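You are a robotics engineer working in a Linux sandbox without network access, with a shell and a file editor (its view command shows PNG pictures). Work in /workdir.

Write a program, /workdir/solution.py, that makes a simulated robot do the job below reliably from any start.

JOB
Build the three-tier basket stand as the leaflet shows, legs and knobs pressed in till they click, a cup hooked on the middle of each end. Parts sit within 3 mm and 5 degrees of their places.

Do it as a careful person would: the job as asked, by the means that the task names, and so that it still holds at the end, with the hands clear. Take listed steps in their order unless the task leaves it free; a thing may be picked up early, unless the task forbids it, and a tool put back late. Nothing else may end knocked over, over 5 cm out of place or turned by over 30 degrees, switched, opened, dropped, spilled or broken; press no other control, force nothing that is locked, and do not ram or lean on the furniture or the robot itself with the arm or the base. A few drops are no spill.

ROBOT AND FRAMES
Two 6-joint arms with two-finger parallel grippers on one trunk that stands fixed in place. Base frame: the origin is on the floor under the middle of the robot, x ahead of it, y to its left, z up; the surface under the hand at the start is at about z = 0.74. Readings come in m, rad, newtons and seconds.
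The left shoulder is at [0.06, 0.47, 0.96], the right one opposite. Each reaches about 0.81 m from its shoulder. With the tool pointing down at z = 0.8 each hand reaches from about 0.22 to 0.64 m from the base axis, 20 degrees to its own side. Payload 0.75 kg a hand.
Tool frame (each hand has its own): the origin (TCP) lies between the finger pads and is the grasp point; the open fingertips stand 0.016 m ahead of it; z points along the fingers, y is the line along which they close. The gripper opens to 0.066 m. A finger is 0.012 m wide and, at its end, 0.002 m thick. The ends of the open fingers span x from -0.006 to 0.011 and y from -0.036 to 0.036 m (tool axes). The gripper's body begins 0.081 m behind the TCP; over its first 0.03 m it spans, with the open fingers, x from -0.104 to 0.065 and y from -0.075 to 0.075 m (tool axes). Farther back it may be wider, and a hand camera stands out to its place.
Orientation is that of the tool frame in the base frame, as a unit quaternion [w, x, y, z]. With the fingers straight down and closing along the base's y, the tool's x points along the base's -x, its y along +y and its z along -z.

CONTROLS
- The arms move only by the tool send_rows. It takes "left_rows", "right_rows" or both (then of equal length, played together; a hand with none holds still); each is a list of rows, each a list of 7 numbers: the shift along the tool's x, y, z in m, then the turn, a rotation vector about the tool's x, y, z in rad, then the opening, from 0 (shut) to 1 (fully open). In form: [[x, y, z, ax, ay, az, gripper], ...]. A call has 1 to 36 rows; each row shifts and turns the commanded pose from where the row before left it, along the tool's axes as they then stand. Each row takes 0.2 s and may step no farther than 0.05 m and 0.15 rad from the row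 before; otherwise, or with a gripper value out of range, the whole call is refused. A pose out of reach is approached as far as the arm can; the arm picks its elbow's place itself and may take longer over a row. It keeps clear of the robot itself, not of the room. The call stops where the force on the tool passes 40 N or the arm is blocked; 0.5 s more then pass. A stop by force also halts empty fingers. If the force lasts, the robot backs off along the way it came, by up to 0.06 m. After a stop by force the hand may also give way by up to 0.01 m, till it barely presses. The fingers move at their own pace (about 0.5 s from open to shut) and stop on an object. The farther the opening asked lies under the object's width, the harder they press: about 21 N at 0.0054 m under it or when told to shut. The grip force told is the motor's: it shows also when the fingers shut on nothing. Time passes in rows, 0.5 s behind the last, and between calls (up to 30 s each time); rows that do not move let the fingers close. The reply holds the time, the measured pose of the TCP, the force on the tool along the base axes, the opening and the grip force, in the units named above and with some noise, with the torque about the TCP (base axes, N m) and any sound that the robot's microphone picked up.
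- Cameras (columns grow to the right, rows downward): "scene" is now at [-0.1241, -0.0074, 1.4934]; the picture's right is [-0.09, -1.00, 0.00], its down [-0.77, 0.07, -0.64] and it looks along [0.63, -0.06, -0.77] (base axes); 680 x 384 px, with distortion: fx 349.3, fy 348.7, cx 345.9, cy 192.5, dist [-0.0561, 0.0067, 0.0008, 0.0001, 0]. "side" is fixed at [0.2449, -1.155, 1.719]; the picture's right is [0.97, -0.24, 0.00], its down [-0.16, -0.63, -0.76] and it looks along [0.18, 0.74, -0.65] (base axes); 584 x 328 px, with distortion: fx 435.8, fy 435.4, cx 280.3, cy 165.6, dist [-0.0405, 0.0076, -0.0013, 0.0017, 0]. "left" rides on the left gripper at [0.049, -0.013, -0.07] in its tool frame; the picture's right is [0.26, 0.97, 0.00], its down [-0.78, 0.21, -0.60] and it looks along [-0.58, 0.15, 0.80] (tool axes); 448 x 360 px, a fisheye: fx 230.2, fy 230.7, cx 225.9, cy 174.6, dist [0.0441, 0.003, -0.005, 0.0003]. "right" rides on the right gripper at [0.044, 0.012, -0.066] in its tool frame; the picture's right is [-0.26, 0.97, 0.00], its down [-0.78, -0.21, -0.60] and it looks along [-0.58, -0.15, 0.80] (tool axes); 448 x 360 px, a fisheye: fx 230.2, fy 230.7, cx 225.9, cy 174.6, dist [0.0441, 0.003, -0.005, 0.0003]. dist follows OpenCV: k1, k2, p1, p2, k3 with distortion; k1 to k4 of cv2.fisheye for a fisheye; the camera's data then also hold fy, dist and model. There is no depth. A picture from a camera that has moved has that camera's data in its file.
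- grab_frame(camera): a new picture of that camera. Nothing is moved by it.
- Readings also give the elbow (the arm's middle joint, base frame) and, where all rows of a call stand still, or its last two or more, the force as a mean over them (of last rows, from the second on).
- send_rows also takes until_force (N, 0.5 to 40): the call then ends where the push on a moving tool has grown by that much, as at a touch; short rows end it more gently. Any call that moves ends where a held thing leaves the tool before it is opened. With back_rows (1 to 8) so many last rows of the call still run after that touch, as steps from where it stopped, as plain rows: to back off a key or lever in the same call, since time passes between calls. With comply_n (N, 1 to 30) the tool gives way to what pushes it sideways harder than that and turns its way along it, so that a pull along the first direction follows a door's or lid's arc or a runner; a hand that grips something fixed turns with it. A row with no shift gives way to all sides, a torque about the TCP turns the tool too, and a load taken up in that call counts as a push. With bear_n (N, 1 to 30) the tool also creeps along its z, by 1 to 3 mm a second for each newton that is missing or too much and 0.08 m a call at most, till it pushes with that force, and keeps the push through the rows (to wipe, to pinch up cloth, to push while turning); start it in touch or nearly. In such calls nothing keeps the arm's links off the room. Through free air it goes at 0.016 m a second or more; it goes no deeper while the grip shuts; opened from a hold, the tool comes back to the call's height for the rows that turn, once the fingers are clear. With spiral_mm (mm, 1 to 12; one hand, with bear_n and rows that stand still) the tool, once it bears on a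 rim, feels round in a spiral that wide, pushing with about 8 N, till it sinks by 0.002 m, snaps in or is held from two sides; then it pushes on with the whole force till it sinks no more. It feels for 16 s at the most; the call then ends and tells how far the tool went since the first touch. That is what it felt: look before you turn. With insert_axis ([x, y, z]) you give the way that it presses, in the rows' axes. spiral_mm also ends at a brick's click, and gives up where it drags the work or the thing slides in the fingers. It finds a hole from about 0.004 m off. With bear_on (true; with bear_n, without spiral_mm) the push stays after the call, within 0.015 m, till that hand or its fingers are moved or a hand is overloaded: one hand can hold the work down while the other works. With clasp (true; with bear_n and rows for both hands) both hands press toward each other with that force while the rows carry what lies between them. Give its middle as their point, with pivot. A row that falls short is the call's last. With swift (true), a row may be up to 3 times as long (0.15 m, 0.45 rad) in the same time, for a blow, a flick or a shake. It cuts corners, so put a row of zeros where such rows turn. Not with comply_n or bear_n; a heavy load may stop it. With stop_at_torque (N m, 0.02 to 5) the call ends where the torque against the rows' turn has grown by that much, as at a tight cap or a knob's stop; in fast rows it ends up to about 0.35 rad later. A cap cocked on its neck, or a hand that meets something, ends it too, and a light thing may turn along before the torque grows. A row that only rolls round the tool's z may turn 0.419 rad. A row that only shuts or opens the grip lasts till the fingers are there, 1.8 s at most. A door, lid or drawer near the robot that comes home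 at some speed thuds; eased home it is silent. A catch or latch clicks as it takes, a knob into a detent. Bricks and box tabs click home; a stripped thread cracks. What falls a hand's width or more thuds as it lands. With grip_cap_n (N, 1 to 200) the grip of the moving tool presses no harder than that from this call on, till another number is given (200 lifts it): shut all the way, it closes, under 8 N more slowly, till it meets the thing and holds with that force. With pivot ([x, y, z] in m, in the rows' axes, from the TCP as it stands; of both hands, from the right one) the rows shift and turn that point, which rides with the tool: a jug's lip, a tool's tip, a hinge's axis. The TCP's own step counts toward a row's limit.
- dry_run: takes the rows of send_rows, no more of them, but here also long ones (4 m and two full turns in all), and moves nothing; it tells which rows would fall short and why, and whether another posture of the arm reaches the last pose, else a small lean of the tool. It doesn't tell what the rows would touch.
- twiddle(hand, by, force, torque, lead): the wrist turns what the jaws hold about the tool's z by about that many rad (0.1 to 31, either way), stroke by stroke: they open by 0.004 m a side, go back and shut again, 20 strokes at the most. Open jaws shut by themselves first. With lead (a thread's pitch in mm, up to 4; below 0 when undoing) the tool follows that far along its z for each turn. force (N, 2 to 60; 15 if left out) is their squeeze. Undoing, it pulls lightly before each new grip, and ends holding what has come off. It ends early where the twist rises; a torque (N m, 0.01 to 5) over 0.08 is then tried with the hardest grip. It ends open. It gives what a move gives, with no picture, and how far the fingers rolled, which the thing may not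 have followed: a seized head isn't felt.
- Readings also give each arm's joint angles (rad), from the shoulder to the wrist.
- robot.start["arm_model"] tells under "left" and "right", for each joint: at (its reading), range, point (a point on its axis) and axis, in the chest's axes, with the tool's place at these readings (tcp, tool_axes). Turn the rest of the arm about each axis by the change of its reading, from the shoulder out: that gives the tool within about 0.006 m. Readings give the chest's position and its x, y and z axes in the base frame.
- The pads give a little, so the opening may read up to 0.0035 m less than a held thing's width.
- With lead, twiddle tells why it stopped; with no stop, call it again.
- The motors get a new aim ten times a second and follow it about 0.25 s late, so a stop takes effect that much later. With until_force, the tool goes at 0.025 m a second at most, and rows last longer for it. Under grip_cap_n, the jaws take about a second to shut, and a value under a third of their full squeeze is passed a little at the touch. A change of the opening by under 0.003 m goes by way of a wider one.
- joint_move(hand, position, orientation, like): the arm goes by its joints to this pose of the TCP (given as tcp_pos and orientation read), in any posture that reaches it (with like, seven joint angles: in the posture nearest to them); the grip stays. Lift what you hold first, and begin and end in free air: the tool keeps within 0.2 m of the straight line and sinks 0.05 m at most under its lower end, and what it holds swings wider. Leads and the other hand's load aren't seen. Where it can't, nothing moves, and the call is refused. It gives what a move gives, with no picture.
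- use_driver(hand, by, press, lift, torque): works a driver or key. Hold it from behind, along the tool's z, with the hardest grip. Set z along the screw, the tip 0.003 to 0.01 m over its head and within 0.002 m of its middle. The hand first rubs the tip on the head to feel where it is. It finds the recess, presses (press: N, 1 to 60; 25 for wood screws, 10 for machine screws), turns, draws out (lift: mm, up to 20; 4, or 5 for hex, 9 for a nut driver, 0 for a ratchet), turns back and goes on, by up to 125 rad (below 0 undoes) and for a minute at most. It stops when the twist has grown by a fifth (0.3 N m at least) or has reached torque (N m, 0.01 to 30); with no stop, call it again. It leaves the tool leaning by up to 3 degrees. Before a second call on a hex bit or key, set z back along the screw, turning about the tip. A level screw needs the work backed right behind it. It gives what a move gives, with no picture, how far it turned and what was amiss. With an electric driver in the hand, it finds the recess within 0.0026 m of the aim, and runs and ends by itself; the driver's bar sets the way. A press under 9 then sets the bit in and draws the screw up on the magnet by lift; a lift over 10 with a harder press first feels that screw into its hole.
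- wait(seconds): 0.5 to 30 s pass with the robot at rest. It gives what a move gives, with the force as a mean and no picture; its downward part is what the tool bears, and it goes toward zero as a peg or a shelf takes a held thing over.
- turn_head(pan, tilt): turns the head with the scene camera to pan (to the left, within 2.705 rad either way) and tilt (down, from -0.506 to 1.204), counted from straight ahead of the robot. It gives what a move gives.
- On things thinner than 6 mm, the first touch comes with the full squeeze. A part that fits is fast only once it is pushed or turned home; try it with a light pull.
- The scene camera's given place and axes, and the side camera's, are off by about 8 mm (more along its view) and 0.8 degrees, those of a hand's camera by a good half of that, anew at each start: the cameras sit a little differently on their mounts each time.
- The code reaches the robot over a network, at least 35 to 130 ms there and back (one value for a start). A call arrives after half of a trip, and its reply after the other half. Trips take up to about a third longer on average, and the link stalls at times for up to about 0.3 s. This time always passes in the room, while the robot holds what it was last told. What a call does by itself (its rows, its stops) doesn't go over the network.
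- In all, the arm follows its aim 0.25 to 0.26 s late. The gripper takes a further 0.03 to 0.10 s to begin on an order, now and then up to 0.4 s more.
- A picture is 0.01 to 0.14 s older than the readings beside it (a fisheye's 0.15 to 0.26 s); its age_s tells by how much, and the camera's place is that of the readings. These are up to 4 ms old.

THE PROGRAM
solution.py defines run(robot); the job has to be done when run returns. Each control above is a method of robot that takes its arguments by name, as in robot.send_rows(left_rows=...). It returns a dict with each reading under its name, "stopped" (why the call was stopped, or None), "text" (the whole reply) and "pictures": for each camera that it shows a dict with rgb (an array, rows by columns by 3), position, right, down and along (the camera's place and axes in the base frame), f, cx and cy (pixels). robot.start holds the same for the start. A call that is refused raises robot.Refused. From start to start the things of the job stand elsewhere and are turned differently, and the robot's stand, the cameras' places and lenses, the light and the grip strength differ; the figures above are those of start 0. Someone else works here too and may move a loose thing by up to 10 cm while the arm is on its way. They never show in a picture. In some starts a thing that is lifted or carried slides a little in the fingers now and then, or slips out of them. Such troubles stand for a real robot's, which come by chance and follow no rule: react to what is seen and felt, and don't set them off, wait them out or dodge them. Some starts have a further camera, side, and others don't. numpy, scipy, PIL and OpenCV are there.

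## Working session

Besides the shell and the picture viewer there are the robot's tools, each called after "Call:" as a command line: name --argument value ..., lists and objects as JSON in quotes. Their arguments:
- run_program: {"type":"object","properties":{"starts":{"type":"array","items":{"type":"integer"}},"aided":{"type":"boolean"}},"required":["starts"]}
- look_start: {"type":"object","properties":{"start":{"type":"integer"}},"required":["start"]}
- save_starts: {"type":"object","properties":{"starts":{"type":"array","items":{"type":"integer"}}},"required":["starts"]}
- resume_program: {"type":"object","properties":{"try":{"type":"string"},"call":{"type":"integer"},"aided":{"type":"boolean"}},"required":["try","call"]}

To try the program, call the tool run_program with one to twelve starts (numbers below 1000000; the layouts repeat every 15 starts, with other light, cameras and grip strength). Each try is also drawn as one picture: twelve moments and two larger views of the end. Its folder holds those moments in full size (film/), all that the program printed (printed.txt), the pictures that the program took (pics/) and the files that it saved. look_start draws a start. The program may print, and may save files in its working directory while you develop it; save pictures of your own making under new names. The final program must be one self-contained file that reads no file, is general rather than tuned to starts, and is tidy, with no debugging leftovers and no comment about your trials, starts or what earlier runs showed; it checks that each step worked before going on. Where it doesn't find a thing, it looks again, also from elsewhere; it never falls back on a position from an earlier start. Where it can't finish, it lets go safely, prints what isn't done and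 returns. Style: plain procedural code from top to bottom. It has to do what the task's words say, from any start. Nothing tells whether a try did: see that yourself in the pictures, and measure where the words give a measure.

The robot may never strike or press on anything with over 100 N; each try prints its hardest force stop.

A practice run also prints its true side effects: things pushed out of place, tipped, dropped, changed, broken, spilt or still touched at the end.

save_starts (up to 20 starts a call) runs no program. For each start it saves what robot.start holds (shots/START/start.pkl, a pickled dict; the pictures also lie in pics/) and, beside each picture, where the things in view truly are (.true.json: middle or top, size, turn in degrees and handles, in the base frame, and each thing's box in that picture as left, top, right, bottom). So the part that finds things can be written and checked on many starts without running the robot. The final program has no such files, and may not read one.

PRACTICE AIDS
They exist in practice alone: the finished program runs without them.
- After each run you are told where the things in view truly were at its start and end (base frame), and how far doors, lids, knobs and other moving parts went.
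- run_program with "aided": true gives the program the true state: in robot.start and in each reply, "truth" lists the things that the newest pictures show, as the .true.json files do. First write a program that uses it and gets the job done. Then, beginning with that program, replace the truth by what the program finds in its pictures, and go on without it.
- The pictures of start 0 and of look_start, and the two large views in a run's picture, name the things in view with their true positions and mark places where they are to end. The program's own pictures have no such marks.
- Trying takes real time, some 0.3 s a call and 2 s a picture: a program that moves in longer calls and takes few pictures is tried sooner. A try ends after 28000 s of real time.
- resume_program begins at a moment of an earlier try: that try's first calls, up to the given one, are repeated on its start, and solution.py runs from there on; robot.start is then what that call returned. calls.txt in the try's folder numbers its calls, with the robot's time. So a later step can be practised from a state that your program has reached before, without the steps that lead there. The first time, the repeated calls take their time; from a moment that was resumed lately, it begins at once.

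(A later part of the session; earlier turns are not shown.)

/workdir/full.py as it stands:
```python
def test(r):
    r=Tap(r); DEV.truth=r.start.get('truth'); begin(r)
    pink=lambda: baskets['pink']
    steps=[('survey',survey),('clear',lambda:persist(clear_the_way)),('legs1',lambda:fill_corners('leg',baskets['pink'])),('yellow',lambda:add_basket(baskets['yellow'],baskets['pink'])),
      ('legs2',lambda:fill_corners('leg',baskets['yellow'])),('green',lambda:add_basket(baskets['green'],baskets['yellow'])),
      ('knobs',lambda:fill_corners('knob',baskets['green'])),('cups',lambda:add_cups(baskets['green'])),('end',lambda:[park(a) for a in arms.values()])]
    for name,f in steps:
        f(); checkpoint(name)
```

```bash
cd /workdir; ls; wc -l src/*.py devhooks.py full.py exp14.py
```

```text
__pycache__
an1.py
build.py
dev.py
devhooks.py
exp1.py
exp10.py
exp11.py
exp12.py
exp13.py
exp14.py
exp2.py
exp3.py
exp4.py
exp5.py
exp6.py
exp7.py
exp8.py
exp9.py
full.py
kin.py
lib.py
mont.py
off.py
old
pics
runs
shots
solution.py
src
start0
t1.py
t2.py
t3.py
t4.py
t5.py
t6.py
t7.py
t8.py
t9.py
tmp
vis.py
  100 src/a_geometry.py
  249 src/b_arm.py
  210 src/c_vision.py
   71 src/d_calib.py
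  244 src/e_plan.py
  137 src/f_small.py
  352 src/g_look.py
  308 src/h_job.py
  107 devhooks.py
    8 full.py
   21 exp14.py
 1807 total
```

```bash
cd /workdir; cat src/a_geometry.py src/b_arm.py
```

```text
"""Builds the three-tier basket stand: legs, yellow basket, legs, green basket, knobs, cups."""
import itertools
from types import SimpleNamespace

import cv2
import numpy as np
from scipy.optimize import linear_sum_assignment
from scipy.spatial import ConvexHull
from scipy.spatial.transform import Rotation

# ---------------------------------------------------------------- geometry

EX, EY, EZ = np.eye(3)


class GiveUp(Exception):
    """A step can't be done."""


class Setback(Exception):
    """A step went wrong and may be tried again."""


def rot(v):
    return cv2.Rodrigues(np.asarray(v, float))[0]


def rot_y(a):
    c, s = np.cos(a), np.sin(a)
    return np.array([[c, 0, s], [0, 1, 0], [-s, 0, c]])


def rot_z(a):
    c, s = np.cos(a), np.sin(a)
    return np.array([[c, -s, 0], [s, c, 0], [0, 0, 1]])


def frame(R=np.eye(3), p=(0, 0, 0)):
    M = np.eye(4)
    M[:3, :3], M[:3, 3] = R, p
    return M


def inv(M):
    return frame(M[:3, :3].T, -M[:3, :3].T @ M[:3, 3])


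def app(M, P):
    return np.asarray(P) @ M[:3, :3].T + M[:3, 3]


def moved(M, v):
    return frame(M[:3, :3], M[:3, 3] + v)


def shift(x):
    """The frame of six numbers: a step and a rotation vector."""
    return frame(rot(x[3:6]), x[:3])


def gap(M):
    return np.r_[M[:3, 3], Rotation.from_matrix(M[:3, :3]).as_rotvec()]


def apart(A, B):
    return np.linalg.norm(A[:3, 3] - B[:3, 3])


def unit(v):
    return v / (np.linalg.norm(v, axis=-1, keepdims=True) + 1e-12)


def heading(v):
    return np.arctan2(v[1], v[0])


def level(M):
    return frame(rot_z(heading(M[:3, 0])), M[:3, 3])


def lean(M):
    return np.arccos(np.clip(M[2, 2], -1, 1))


def pointing(azimuth, tilt, roll=0.0):
    """Tool axes with the fingers tilted from straight down toward the azimuth."""
    return rot_z(azimuth) @ rot_y(np.pi - tilt) @ rot_z(roll)


def fit(f, x, loose, rounds=6, soft=2.5):
    """Robust least squares. f gives residuals in sigmas, loose the sigmas of x about zero."""
    x = np.array(x, float)
    prior = np.diag(1 / np.asarray(loose, float) ** 2)
    for _ in range(rounds):
        r = f(x)
        J = np.array([(f(x + e) - r) / 1e-6 for e in np.eye(len(x)) * 1e-6]).T
        w = 1 / (1 + (r / soft) ** 2)
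        H = J.T @ (J * w[:, None]) + prior
        x -= np.linalg.solve(H, J.T @ (w * r) + prior @ x)
    return x, np.linalg.inv(H), f(x)
# ---------------------------------------------------------------- arms

UPPER_ARM, ELBOW_BEND, FOREARM, HAND = np.hypot(0.3, 0.06), np.arctan2(0.06, 0.3), 0.3, 0.2
LOWEST = np.array([-1.9, -1.3, 0.47, -2.0, 0.22, -2.85])
HIGHEST = np.array([1.9, 1.17, 2.9, 2.0, 2.1, 2.85])
STIFFNESS = np.array([86.0, 265.0, 240.0, 21.0, 78.0, 21.0])
FULL_OPENING = 0.066

robot = None
arms = {}
heard = set()


def chain(arm, q):
    """The tool's frame, and a point on each joint's axis and the axes, at joint angles q."""
    s = arm.side
    waist = rot_z(s * q[0])
    elbow = arm.shoulder + waist @ rot_y(q[1] + ELBOW_BEND)[:, 2] * UPPER_ARM
    fore = waist @ rot_y(q[1] + q[2])
    wrist = elbow + fore[:, 2] * FOREARM
    rolled = fore @ rot_z(s * q[3])
    R = rolled @ rot_y(q[4]) @ rot_z(s * q[5])
    return (frame(R, wrist + R[:, 2] * HAND),
            np.array([arm.shoulder, arm.shoulder, elbow, wrist, wrist, wrist]),
            np.array([s * EZ, waist[:, 1], waist[:, 1], s * fore[:, 2], rolled[:, 1], s * R[:, 2]]))


def fk(arm, q):
    return chain(arm, q)[0]


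def ik(arm, M):
    d = M[:3, 3] - M[:3, 2] * HAND - arm.shoulder
    span = min(np.linalg.norm(d), UPPER_ARM + FOREARM - 1e-5)
    azimuth, slope = heading(d), np.arctan2(np.hypot(d[0], d[1]), d[2])
    a = np.arccos((UPPER_ARM ** 2 + span ** 2 - FOREARM ** 2) / (2 * UPPER_ARM * span))
    b = np.arccos((FOREARM ** 2 + span ** 2 - UPPER_ARM ** 2) / (2 * FOREARM * span))
    W = (rot_z(azimuth) @ rot_y(slope + b)).T @ M[:3, :3]
    roll, pitch = heading(W[:, 2]), lean(W)
    spin = heading(((rot_z(roll) @ rot_y(pitch)).T @ W)[:, 0])
    s = arm.side
    return np.array([s * azimuth, slope - a - ELBOW_BEND, a + b + ELBOW_BEND, s * roll, pitch, s * spin])


def jacobian(arm, q):
    M, points, axes = chain(arm, q)
    return np.vstack([np.cross(axes, M[:3, 3] - points).T, axes.T])


def weight(arm, q):
    """The torque of the arm's own weight on each joint, in N m."""
    M, points, axes = chain(arm, q)
    places = [(1.8, points[2], 2), (1.0, points[3], 3), (0.8, points[3] + 0.1 * M[:3, 2], 6)]
    return sum(9.8 * mass * (np.arange(6) < joints) * (axes[:, 1] * (p - points)[:, 0] - axes[:, 0] * (p - points)[:, 1])
               for mass, p, joints in places)


def misreading(arm, q):
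    """By how much the true joint angles exceed the read ones."""
    return arm.offset + arm.flex * weight(arm, q)


def true_pose(arm, q=None):
    q = arm.q if q is None else q
    return fk(arm, q + misreading(arm, q))


def joints_for(arm, M):
    """The joint readings at which the tool truly has the pose M, or None if out of reach."""
    q = ik(arm, M)
    if np.any(q < LOWEST) or np.any(q > HIGHEST):
        return None
    return q - misreading(arm, q - arm.offset)


def read_pose(reply, hand):
    w, x, y, z = reply[hand + "_orientation"]
    return frame(Rotation.from_quat([x, y, z, w]).as_matrix(), reply[hand + "_tcp_pos"])


def listen(reply):
    heard.update(sound for sound in ("snap", "thud") if sound in str(reply.get("heard")))
    return reply


def note(reply):
    """Takes over the readings of a reply."""
    for arm in arms.values():
        arm.q = ik(arm, read_pose(reply, arm.name))
        arm.force = np.array(reply[arm.name + "_force"])
        arm.opening = reply[arm.name + "_opening"]
    return listen(reply)


def play(arm, q):
    """The middle and the half width of the band within which a joint rests off its command."""
    load = weight(arm, q)
    return (arm.droop - load * [0, 0.00178, 0.0016, 0.009, 0.013, 0],
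            arm.drag + [0.004, 0.0035, 0.003, 0.0015, 0.001, 0.003] + np.abs(load) * [0, 0.00075, 0.0005, 0, 0, 0])


def command_for(arm, q, step):
    """The command under which each joint, moving the way of the step, is at q in spite of its friction."""
    middle, band = play(arm, q)
    return q + middle + band * np.clip(step / 0.0015, -1, 1)


def learn_play(arm, step):
    """Corrects the joints' bands by where a step through free air has ended."""
    middle, band = play(arm, arm.q)
    off, moving = arm.command - arm.q - middle, np.abs(step) > 0.002
    error = off - np.where(moving, band * np.sign(step), np.clip(off, -band, band))
    arm.droop = arm.droop + 0.5 * error
    if np.abs(step).max() < 0.06:
        arm.drag = np.clip(arm.drag + 0.1 * moving * np.sign(step) * error, -0.001, 0.005)


def reset_command(arm):
    """Gives the arm a known command, about where it stands."""
    arm.command = arm.q + play(arm, arm.q)[0]
    M = fk(arm, arm.command)
    x, y, z, w = Rotation.from_matrix(M[:3, :3]).as_quat()
    try:
        note(robot.joint_move(hand=arm.name, position=M[:3, 3].tolist(), orientation=[w, x, y, z],
                              like=np.insert(arm.command, 2, 0).tolist()))
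    except robot.Refused:
        arm.command = arm.q


def rows_through(arm, commands, speed):
    """Rows that lead through joint commands, easing in and out; speed in m a second."""
    points = np.array([arm.command] + list(commands))
    fine = np.vstack([np.linspace(a, b, 12, endpoint=False) for a, b in zip(points, points[1:])] + [points[-1:]])
    poses = [fk(arm, q) for q in fine]
    steps = np.array([gap(inv(a) @ b) for a, b in zip(poses, poses[1:])])
    length = np.r_[0, np.cumsum(np.maximum.reduce([np.linalg.norm(steps[:, :3], axis=1), np.full(len(steps), 1e-7),
                                                   np.linalg.norm(steps[:, 3:], axis=1) / 3,
                                                   np.abs(np.diff(fine, axis=0)).max(axis=1) / 4]))]
    count = int(np.ceil(length[-1] / (0.2 * speed)))
    pace = np.r_[0.3, 0.7, np.ones(count - 1), 0.6, 0.25] if count > 2 else np.ones(count)
    at = np.r_[0, np.cumsum(pace)] / pace.sum() * length[-1]
    rows, M = [], poses[0]
    for q in np.array([np.interp(at[1:], length, column) for column in fine.T]).T:
        row = gap(inv(M) @ fk(arm, q)).round(4)
        rows.append(row.tolist() + [arm.grip])
        M = M @ shift(row)
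    return rows


def send(arm, commands, speed=0.2):
    """Leads the command through the joint angles."""
    rows = rows_through(arm, commands, speed) + [[0.0] * 6 + [arm.grip]]
    for first in range(0, len(rows), 36):
        reply = note(robot.send_rows(**{arm.name + "_rows": rows[first:first + 36]}))
        if reply["stopped"]:
            reset_command(arm)
            raise Setback("the %s arm was stopped: %s" % (arm.name, reply["stopped"]))
    arm.command = np.array(commands[-1])


def follow(arm, path, speed=0.2, free=True):
    """Moves along joint angles, taking up each joint's play wherever it turns back."""
    path = [arm.q] + list(path)
    send(arm, [command_for(arm, q, b - a) for a, b in zip(path, path[1:]) for q in (a, b)], speed)
    log("move", arm, path, speed, free)
    if free:
        learn_play(arm, arm.q - path[-2])


def line(arm, goal):
    """Joint angles along the straight way of the tool to a true pose."""
    start = true_pose(arm)
    x = gap(inv(start) @ goal)
    count = 1 + int(np.linalg.norm(x[:3]) / 0.025 + np.linalg.norm(x[3:]) / 0.2)
    ways = [start @ shift(x * k / count) for k in range(1, count + 1)]
    return [q - misreading(arm, q - arm.offset) for q in (ik(arm, M) for M in ways)]


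def slide(arm, goal, speed=0.05, free=True):
    follow(arm, line(arm, goal), speed, free)


def line_up(arm, goal, back, point, within=0.001):
    """Comes to a true pose in ever shorter steps from behind, till a point of the tool is on its line."""
    for distance in (0.005, 0.0015, 0.0003, -0.0007, -0.0015):
        slide(arm, moved(goal, distance * back))
        off = np.linalg.norm(np.cross(app(true_pose(arm), point) - app(goal, point), back))
        log("lineup", arm, app(true_pose(arm), point) - app(goal, point) - distance * back)
        if distance < 0.002 and off < within:
            break


def advance(arm, goal, step=0.0045, lag=0.0045):
    """Feels its way straight to a true pose. False if something holds the hand back."""
    start = true_pose(arm)
    x, way = gap(inv(start) @ goal), unit((goal - start)[:3, 3])
    count = 1 + int(np.linalg.norm(x[:3]) / step)
    for k in range(1, count + 1):
        M, before = start @ shift(x * k / count), arm.q
        slide(arm, M, 0.04, free=False)
        behind = (M - true_pose(arm))[:3, 3] @ way
        log("advance", arm, (true_pose(arm) - M)[:3, 3])
        if behind > lag:
            return False
        if behind < lag / 2:
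            learn_play(arm, arm.q - before)
    return True


def press(arm, q, force):
    """Bears straight down with so many newtons on what the hand touches at the joint angles q."""
    J = jacobian(arm, q)
    sinking = np.linalg.lstsq(J, [0, 0, -0.002, 0, 0, 0])[0]
    send(arm, [command_for(arm, q, sinking) - J[2] * force / STIFFNESS], 0.03)


def relax(arm):
    send(arm, [arm.q + play(arm, arm.q)[0]], 0.04)


def set_grip(arm, opening):
    grip = float(np.clip(opening / FULL_OPENING, 0, 1))
    if grip != arm.grip:
        arm.grip = grip
        note(robot.send_rows(**{arm.name + "_rows": [[0.0] * 6 + [grip]] * 3}))


def other(arm):
    return arms["left" if arm.name == "right" else "right"]


def camera_frame(picture):
    u, _, vt = np.linalg.svd(np.array([picture["right"], picture["down"], picture["along"]], float).T)
    return frame(u @ vt, picture["position"])


def begin(the_robot):
    global robot
    robot = the_robot
    start = robot.start
    for name, side in (("left", -1), ("right", 1)):
        mount = inv(read_pose(start, name)) @ camera_frame(start["pictures"][name])
        arms[name] = SimpleNamespace(
            name=name, side=side, grip=1.0, held=None, offset=np.zeros(6), flex=np.zeros(6), droop=np.zeros(6),
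            drag=np.zeros(6), shoulder=np.add(start["arm_model"][name]["point"][1], start["chest position"]),
            stated_mount=mount, mount=mount, lens=start["pictures"][name])
    note(start)
    for arm in arms.values():
        reset_command(arm)
```

```bash
cd /workdir; cat src/c_vision.py src/d_calib.py
```

```text
# ---------------------------------------------------------------- pictures

def project(lens, P):
    x, y, z = np.moveaxis(np.asarray(P, float), -1, 0)
    k = lens["dist"]
    if lens["model"] == "fisheye":
        r = np.hypot(x, y) + 1e-12
        t = np.arctan2(r, z)
        t2 = t * t
        s = t * (1 + t2 * (k[0] + t2 * (k[1] + t2 * (k[2] + t2 * k[3])))) / r
        u, v = x * s, y * s
    else:
        a, b = x / z, y / z
        r2 = a * a + b * b
        s = 1 + r2 * (k[0] + r2 * (k[1] + r2 * k[4]))
        u = a * s + 2 * k[2] * a * b + k[3] * (r2 + 2 * a * a)
        v = b * s + k[2] * (r2 + 2 * b * b) + 2 * k[3] * a * b
    return np.stack([lens["f"] * u + lens["cx"], lens["fy"] * v + lens["cy"]], -1)


def rays(lens, uv):
    """Unit directions of pixels, in the camera's axes."""
    want = (np.asarray(uv, float) - [lens["cx"], lens["cy"]]) / [lens["f"], lens["fy"]]
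    flat = want.copy()
    for _ in range(12):
        r = np.linalg.norm(flat, axis=-1, keepdims=True) + 1e-12
        if lens["model"] == "fisheye":
            D = np.concatenate([flat / r * np.sin(r), np.cos(r)], -1)
        else:
            D = np.concatenate([flat, np.ones_like(r)], -1)
        flat += want - (project(lens, D) - [lens["cx"], lens["cy"]]) / [lens["f"], lens["fy"]]
    return unit(D)


def pixels(image, uv):
    """The image's values at fractional pixels."""
    flat = np.asarray(uv, np.float32).reshape(-1, 2)
    grid = np.pad(flat, ((0, -len(flat) % 256), (0, 0))).reshape(-1, 256, 2)
    out = cv2.remap(image, grid, None, cv2.INTER_LINEAR, borderMode=cv2.BORDER_REPLICATE)
    return out.reshape((-1,) + image.shape[2:])[:len(flat)].reshape(np.shape(uv)[:-1] + image.shape[2:])


def in_picture(picture, P, margin=6):
    uv = project(picture, P)
    height, width = picture["rgb"].shape[:2]
    return (P[..., 2] > 0.01) & np.all((uv > margin) & (uv < [width - margin, height - margin]), -1)


def paint(picture, colour):
    """How strongly each pixel has a part's colour."""
    r, g, b = np.moveaxis(picture["rgb"].astype(np.float32), 2, 0)
    return np.maximum(0, {"pink": np.minimum(r - g, 2.6 * (b - g) + 12), "yellow": np.minimum(r, g) - 1.55 * b,
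                          "green": g - np.maximum(r, b), "blue": b - np.maximum(r, g)}[colour])


def grab(camera):
    return listen(robot.grab_frame(camera=camera))["pictures"][camera]


def snap(arm):
    """A picture of the hand's camera, with the joint readings that belong to it."""
    picture = dict(grab(arm.name))
    picture.update(hand=arm.name, q=ik(arm, camera_frame(picture) @ inv(arm.stated_mount)), opening=arm.opening)
    return picture


def eye(picture):
    """Where a picture was truly taken from."""
    if "hand" not in picture:
        return picture.get("eye", camera_frame(picture))
    arm = arms[picture["hand"]]
    return true_pose(arm, picture["q"]) @ arm.mount


def edge_normals(lens, M, P, D):
    """Pixels of edge points P that run along D, and the normals of the edges there."""
    uv = project(lens, app(M, P))
    along = unit(project(lens, app(M, P + D * 1e-4)) - uv)
    return uv, np.stack([-along[..., 1], along[..., 0]], -1)


def parabola_top(a, b, c):
    return np.clip(0.5 * (a - c) / (a - 2 * b + c - 1e-9), -1, 1)


def steepest(image, uv, n, reach):
    """How far along n the image rises most, and by how much."""
    s = np.arange(-reach - 1.5, reach + 1.6, 0.5)
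    A = pixels(image, uv[:, None] + s[:, None] * n[:, None])
    rise = (A[:, 4:] - A[:, :-4] + A[:, 3:-1] - A[:, 1:-3]) / 3
    m, i = np.arange(len(uv)), rise[:, 1:-1].argmax(1) + 1
    return s[2:-2][i] + 0.5 * parabola_top(rise[m, i - 1], rise[m, i], rise[m, i + 1]), rise[m, i]


# ---------------------------------------------------------------- seeing baskets

RIM = 0.035
HALF = np.array([0.1005, 0.0705])
TUBES = np.array([[a * 0.091, b * 0.061, RIM] for a in (-1, 1) for b in (-1, 1)])
GRID, GRID_PITCH, GRID_HEIGHT = np.array([13, 10]), np.array([0.012263, 0.013026]), 0.0044
WALL = np.array([0.0986, 0.0686])
SLOT_ROWS = [(s * WALL[0] * EX + 0.0177 * EZ + np.outer(np.arange(8) - 3.5, 0.01102 * EY), EY) for s in (-1, 1)] + \
            [(s * WALL[1] * EY + 0.0177 * EZ + np.outer(np.arange(13) - 6, 0.01137 * EX), EX) for s in (-1, 1)]
PATCH_STEP = 0.0006


def patch_grid(w, h):
    return np.meshgrid(np.arange(-w, w + 1) * PATCH_STEP, np.arange(-h, h + 1) * PATCH_STEP)


def stencil(w, h, distance):
    image = np.clip(distance(*patch_grid(w, h)) / PATCH_STEP + 0.5, 0, 1)
    return cv2.GaussianBlur(image.astype(np.float32), (0, 0), 1.1)


HOLE_STENCIL = stencil(10, 10, lambda x, y: np.maximum(abs(x), abs(y)) - 0.0031)
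SLOT_STENCIL = stencil(9, 22, lambda x, y: np.maximum(abs(x) - 0.0027, abs(y) - 0.009))
TUBE_STENCIL = stencil(15, 15, lambda x, y: np.hypot(x, y) - 0.006)
TUBE_MASK = (np.hypot(*patch_grid(15, 15)) < 0.0085).astype(np.float32)


def floor_holes(extra=0):
    cells = np.mgrid[-extra:GRID[0] + extra, -extra:GRID[1] + extra].reshape(2, -1).T
    return cells, np.c_[(cells - (GRID - 1) / 2) * GRID_PITCH, np.full(len(cells), GRID_HEIGHT)]


def match(picture, image, M, centres, e1, e2, template, reach, mask=None, slant=0.3):
    """Seeks a flat mark near each centre; gives the numbers of those found and their pixels."""
    view = unit(inv(M)[:3, 3] - centres)
    tried = np.flatnonzero(in_picture(picture, app(M, centres)) & (abs(view @ np.cross(e1, e2)) > slant))
    if not len(tried):
        return tried, np.zeros((0, 2))
    x, y = patch_grid(template.shape[1] // 2 + reach, template.shape[0] // 2 + reach)
    spread = (x[..., None] * e1 + y[..., None] * e2) @ M[:3, :3].T
    patches = pixels(image, project(picture, app(M, centres[tried])[:, None, None] + spread))
    score = cv2.matchTemplate(patches.reshape(-1, x.shape[1]), template, cv2.TM_CCOEFF_NORMED, mask=mask)
    k = 2 * reach + 1
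    score = np.pad(np.nan_to_num(score, posinf=0, neginf=0), ((0, template.shape[0] - 1), (0, 0)))
    score = score.reshape(len(tried), -1, k)[:, :k]
    m = np.arange(len(tried))
    j, i = np.unravel_index(score.reshape(len(tried), -1).argmax(1), (k, k))
    good = (np.minimum(i, j) > 0) & (np.maximum(i, j) < k - 1) & (score[m, j, i] > 0.72) & (patches.std((1, 2)) > 2.5)
    m, i, j = m[good], i[good], j[good]
    a = i - reach + parabola_top(score[m, j, i - 1], score[m, j, i], score[m, j, i + 1])
    b = j - reach + parabola_top(score[m, j - 1, i], score[m, j, i], score[m, j + 1, i])
    found = centres[tried[m]] + PATCH_STEP * (a[:, None] * e1 + b[:, None] * e2)
    return tried[m], project(picture, app(M, found))


def basket_marks(picture, image, M, reach):
    """Floor holes (kind 0), tube mouths (1) and wall slots (2): places, pixels and kinds."""
    sets = [(floor_holes()[1], EX, EY, HOLE_STENCIL, reach, None, 0.3), (TUBES, EX, EY, TUBE_STENCIL, reach + 1, TUBE_MASK, 0.3)]
    sets += [(centres, along, EZ, SLOT_STENCIL, reach, None, 0.5) for centres, along in SLOT_ROWS]
    found = [match(picture, image, M, *s) for s in sets]
    return (np.vstack([s[0][i] for s, (i, _) in zip(sets, found)]), np.vstack([uv for _, uv in found]),
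            np.concatenate([np.full(len(i), min(n, 2)) for n, (i, _) in enumerate(found)]))


def pose_from_marks(picture, M, P, uv, sigma, soft=2.5, loose=(0.03,) * 3 + (0.1,) * 3):
    x, cov, r = fit(lambda x: ((project(picture, app(M @ shift(x), P)) - uv) / sigma).ravel(), np.zeros(6), loose, soft=soft)
    return M @ shift(x), cov, np.hypot(*r.reshape(-1, 2).T) < 3


def lock_on(picture, image, M):
    """From a rough pose: grows a match of the floor's grid, then finds where the grid begins."""
    cells, holes = floor_holes(4)
    seeds = []
    for phase in itertools.product((0, 0.5), repeat=2):
        trial = M @ frame(p=[*(phase * GRID_PITCH), 0])
        found = holes[match(picture, image, trial, holes, EX, EY, HOLE_STENCIL, 7)[0]]
        if len(found) >= 8:
            company = (np.linalg.norm(found[:, None] - found, axis=2) < 0.02).sum(1)
            merit = company - 10 * np.linalg.norm(found - found.mean(0), axis=1)
            seeds.append((merit.max(), trial, found[merit.argmax()]))
    if not seeds:
        return None
    _, M, seed = max(seeds, key=lambda s: s[0])
    for radius in (0.02, 0.035, 0.06, 0.2):
        near = np.flatnonzero(np.linalg.norm(holes - seed, axis=1) < radius)
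        i, uv = match(picture, image, M, holes[near], EX, EY, HOLE_STENCIL, 7 if radius < 0.05 else 5)
        if len(i) < 4:
            return None
        M, _, good = pose_from_marks(picture, M, holes[near[i]], uv, 0.35, soft=7)
    got = cells[near[i[good]]]
    shifts = np.mgrid[-4:5, -4:5].reshape(2, -1).T
    votes = np.array([np.all((got >= d) & (got < d + GRID), 1).sum() for d in shifts])
    trials = []
    for d, vote in zip(shifts, votes):
        if vote >= votes.max() - 2:
            trial = M @ frame(p=[*(d * GRID_PITCH), 0])
            kind = basket_marks(picture, image, trial, 3)[2]
            trials.append((vote + 6 * (kind == 1).sum() + 0.5 * (kind == 2).sum() - 0.01 * d @ d, trial))
    return max(trials, key=lambda t: t[0])[1]


def see_basket(picture, colour, guess, search=True):
    """A basket's pose in the camera's frame, from a guess of its pose in the room; or None."""
    image = paint(picture, colour)
    M = inv(eye(picture)) @ guess
    if search:
        M = lock_on(picture, image, M)
    if M is None:
        return None
    for reach in (5, 3):
        P, uv, kind = basket_marks(picture, image, M, reach)
        if len(P) < 10:
            return None
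        M, cov, good = pose_from_marks(picture, M, P, uv, np.array([0.35, 0.3, 0.8])[kind, None])
    count = [int((good & (kind == k)).sum()) for k in range(3)]
    return SimpleNamespace(picture=picture, colour=colour, pose=M, cov=cov, count=count)
# ---------------------------------------------------------------- calibration

FINGER_OUTLINE = np.array([[0.01405, 0.04446, -0.012], [0.00883, 0.03342, 0.01368],
                           [-0.00108, 0.033, 0.01273], [-0.01778, 0.03749, -0.035]])
TABLE_HEIGHT, MAT_THICKNESS = 0.74, 0.009


def finger_edges():
    points, directions = [], []
    for s in (-1, 1):
        corners = FINGER_OUTLINE * [1, s, 1]
        for a, b, n in zip(corners, corners[1:], (8, 4, 14)):
            points.append(np.linspace(a, b, n + 2)[1:-1])
            directions.append(np.tile(s * unit(b - a), (n, 1)))
    return np.vstack(points), np.vstack(directions)


def find_mount(arm, pictures):
    """Finds where the camera sits on the hand, from the outline of the open fingers."""
    image = np.mean([p["rgb"].mean(2) for p in pictures], 0).astype(np.float32)
    P, D = finger_edges()
    stated = arm.stated_mount
    n = edge_normals(arm.lens, inv(stated), P, D)[1]
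    steps = np.mgrid[-28:29:1.5, -20:21:1.5, -28:29:1.5].reshape(3, -1).T / 1000
    uv = project(arm.lens, app(inv(stated), P[::2] - steps[:, None]))
    dark = np.clip(1.6 - cv2.GaussianBlur(image, (0, 0), 1) / (0.45 * np.percentile(image, 70)), 0, 1)
    step = steps[(pixels(dark, uv - 3 * n[::2]) - pixels(dark, uv + 3 * n[::2])).sum(1).argmax()]
    x = np.r_[step, 0, 0, 0]

    def mount(x):
        return frame(stated[:3, :3] @ rot(x[3:]), stated[:3, 3] + x[:3])

    for reach in (7, 4, 2, 2):
        uv, n = edge_normals(arm.lens, inv(mount(x)), P, D)
        edge = uv + n * steepest(image, uv, n, reach)[0][:, None]
        x, cov, r = fit(lambda x: ((project(arm.lens, app(inv(mount(x)), P)) - edge) * n).sum(1) / (0.2 * reach),
                        x, [0.015] * 3 + [0.005] * 3)
    arm.mount = arm.finger_mount = mount(x)
    return np.median(np.abs(r)) < 1.5


def calibrate(sightings):
    """Fits the joints' misreadings, the cameras' mounts and the baskets' places to all sightings."""
    names = sorted({s.colour for s in sightings})
    first = {name: level(baskets[name].pose) for name in names}
    seen = []
    for s in sightings:
        arm, q = arms[s.picture["hand"]], s.picture["q"]
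        noise = 2 * s.cov + np.diag([0.0004] * 3 + [0.0025] * 3) ** 2
        seen.append((arm, q, weight(arm, q), s, np.linalg.cholesky(np.linalg.inv(noise)).T))

    def unpack(x):
        for k, arm in enumerate(arms.values()):
            y = x[18 * k:18 * k + 18]
            arm.offset, arm.flex, arm.mount = y[:6], y[6:12], arm.finger_mount @ shift(y[12:])
        for k, name in enumerate(names):
            dx, dy, turn = x[37 + 3 * k:40 + 3 * k]
            baskets[name].pose = frame(first[name][:3, :3] @ rot_z(turn),
                                       [*(first[name][:2, 3] + [dx, dy]), TABLE_HEIGHT + MAT_THICKNESS + x[36]])

    def residuals(x):
        unpack(x)
        return np.concatenate([scale @ gap(inv(fk(arm, q + arm.offset + arm.flex * load) @ arm.mount @ s.pose)
                                           @ baskets[s.colour].pose) for arm, q, load, s, scale in seen])

    loose = ([0.03, 0.015, 0.015, 0.05, 0.03, 0.05] + [1e-6, 0.0005, 0.0005, 0.005, 0.005, 1e-6]
             + [0.0004, 0.0004, 0.0008] + [0.004] * 3) * 2 + [0.004] + [0.05, 0.05, 0.3] * len(names)
    x = fit(residuals, np.zeros(len(loose)), loose, rounds=3, soft=60)[0]
    x, _, r = fit(residuals, x, loose, rounds=4)
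    unpack(x)
    return np.linalg.norm(r.reshape(-1, 6), axis=1)
```

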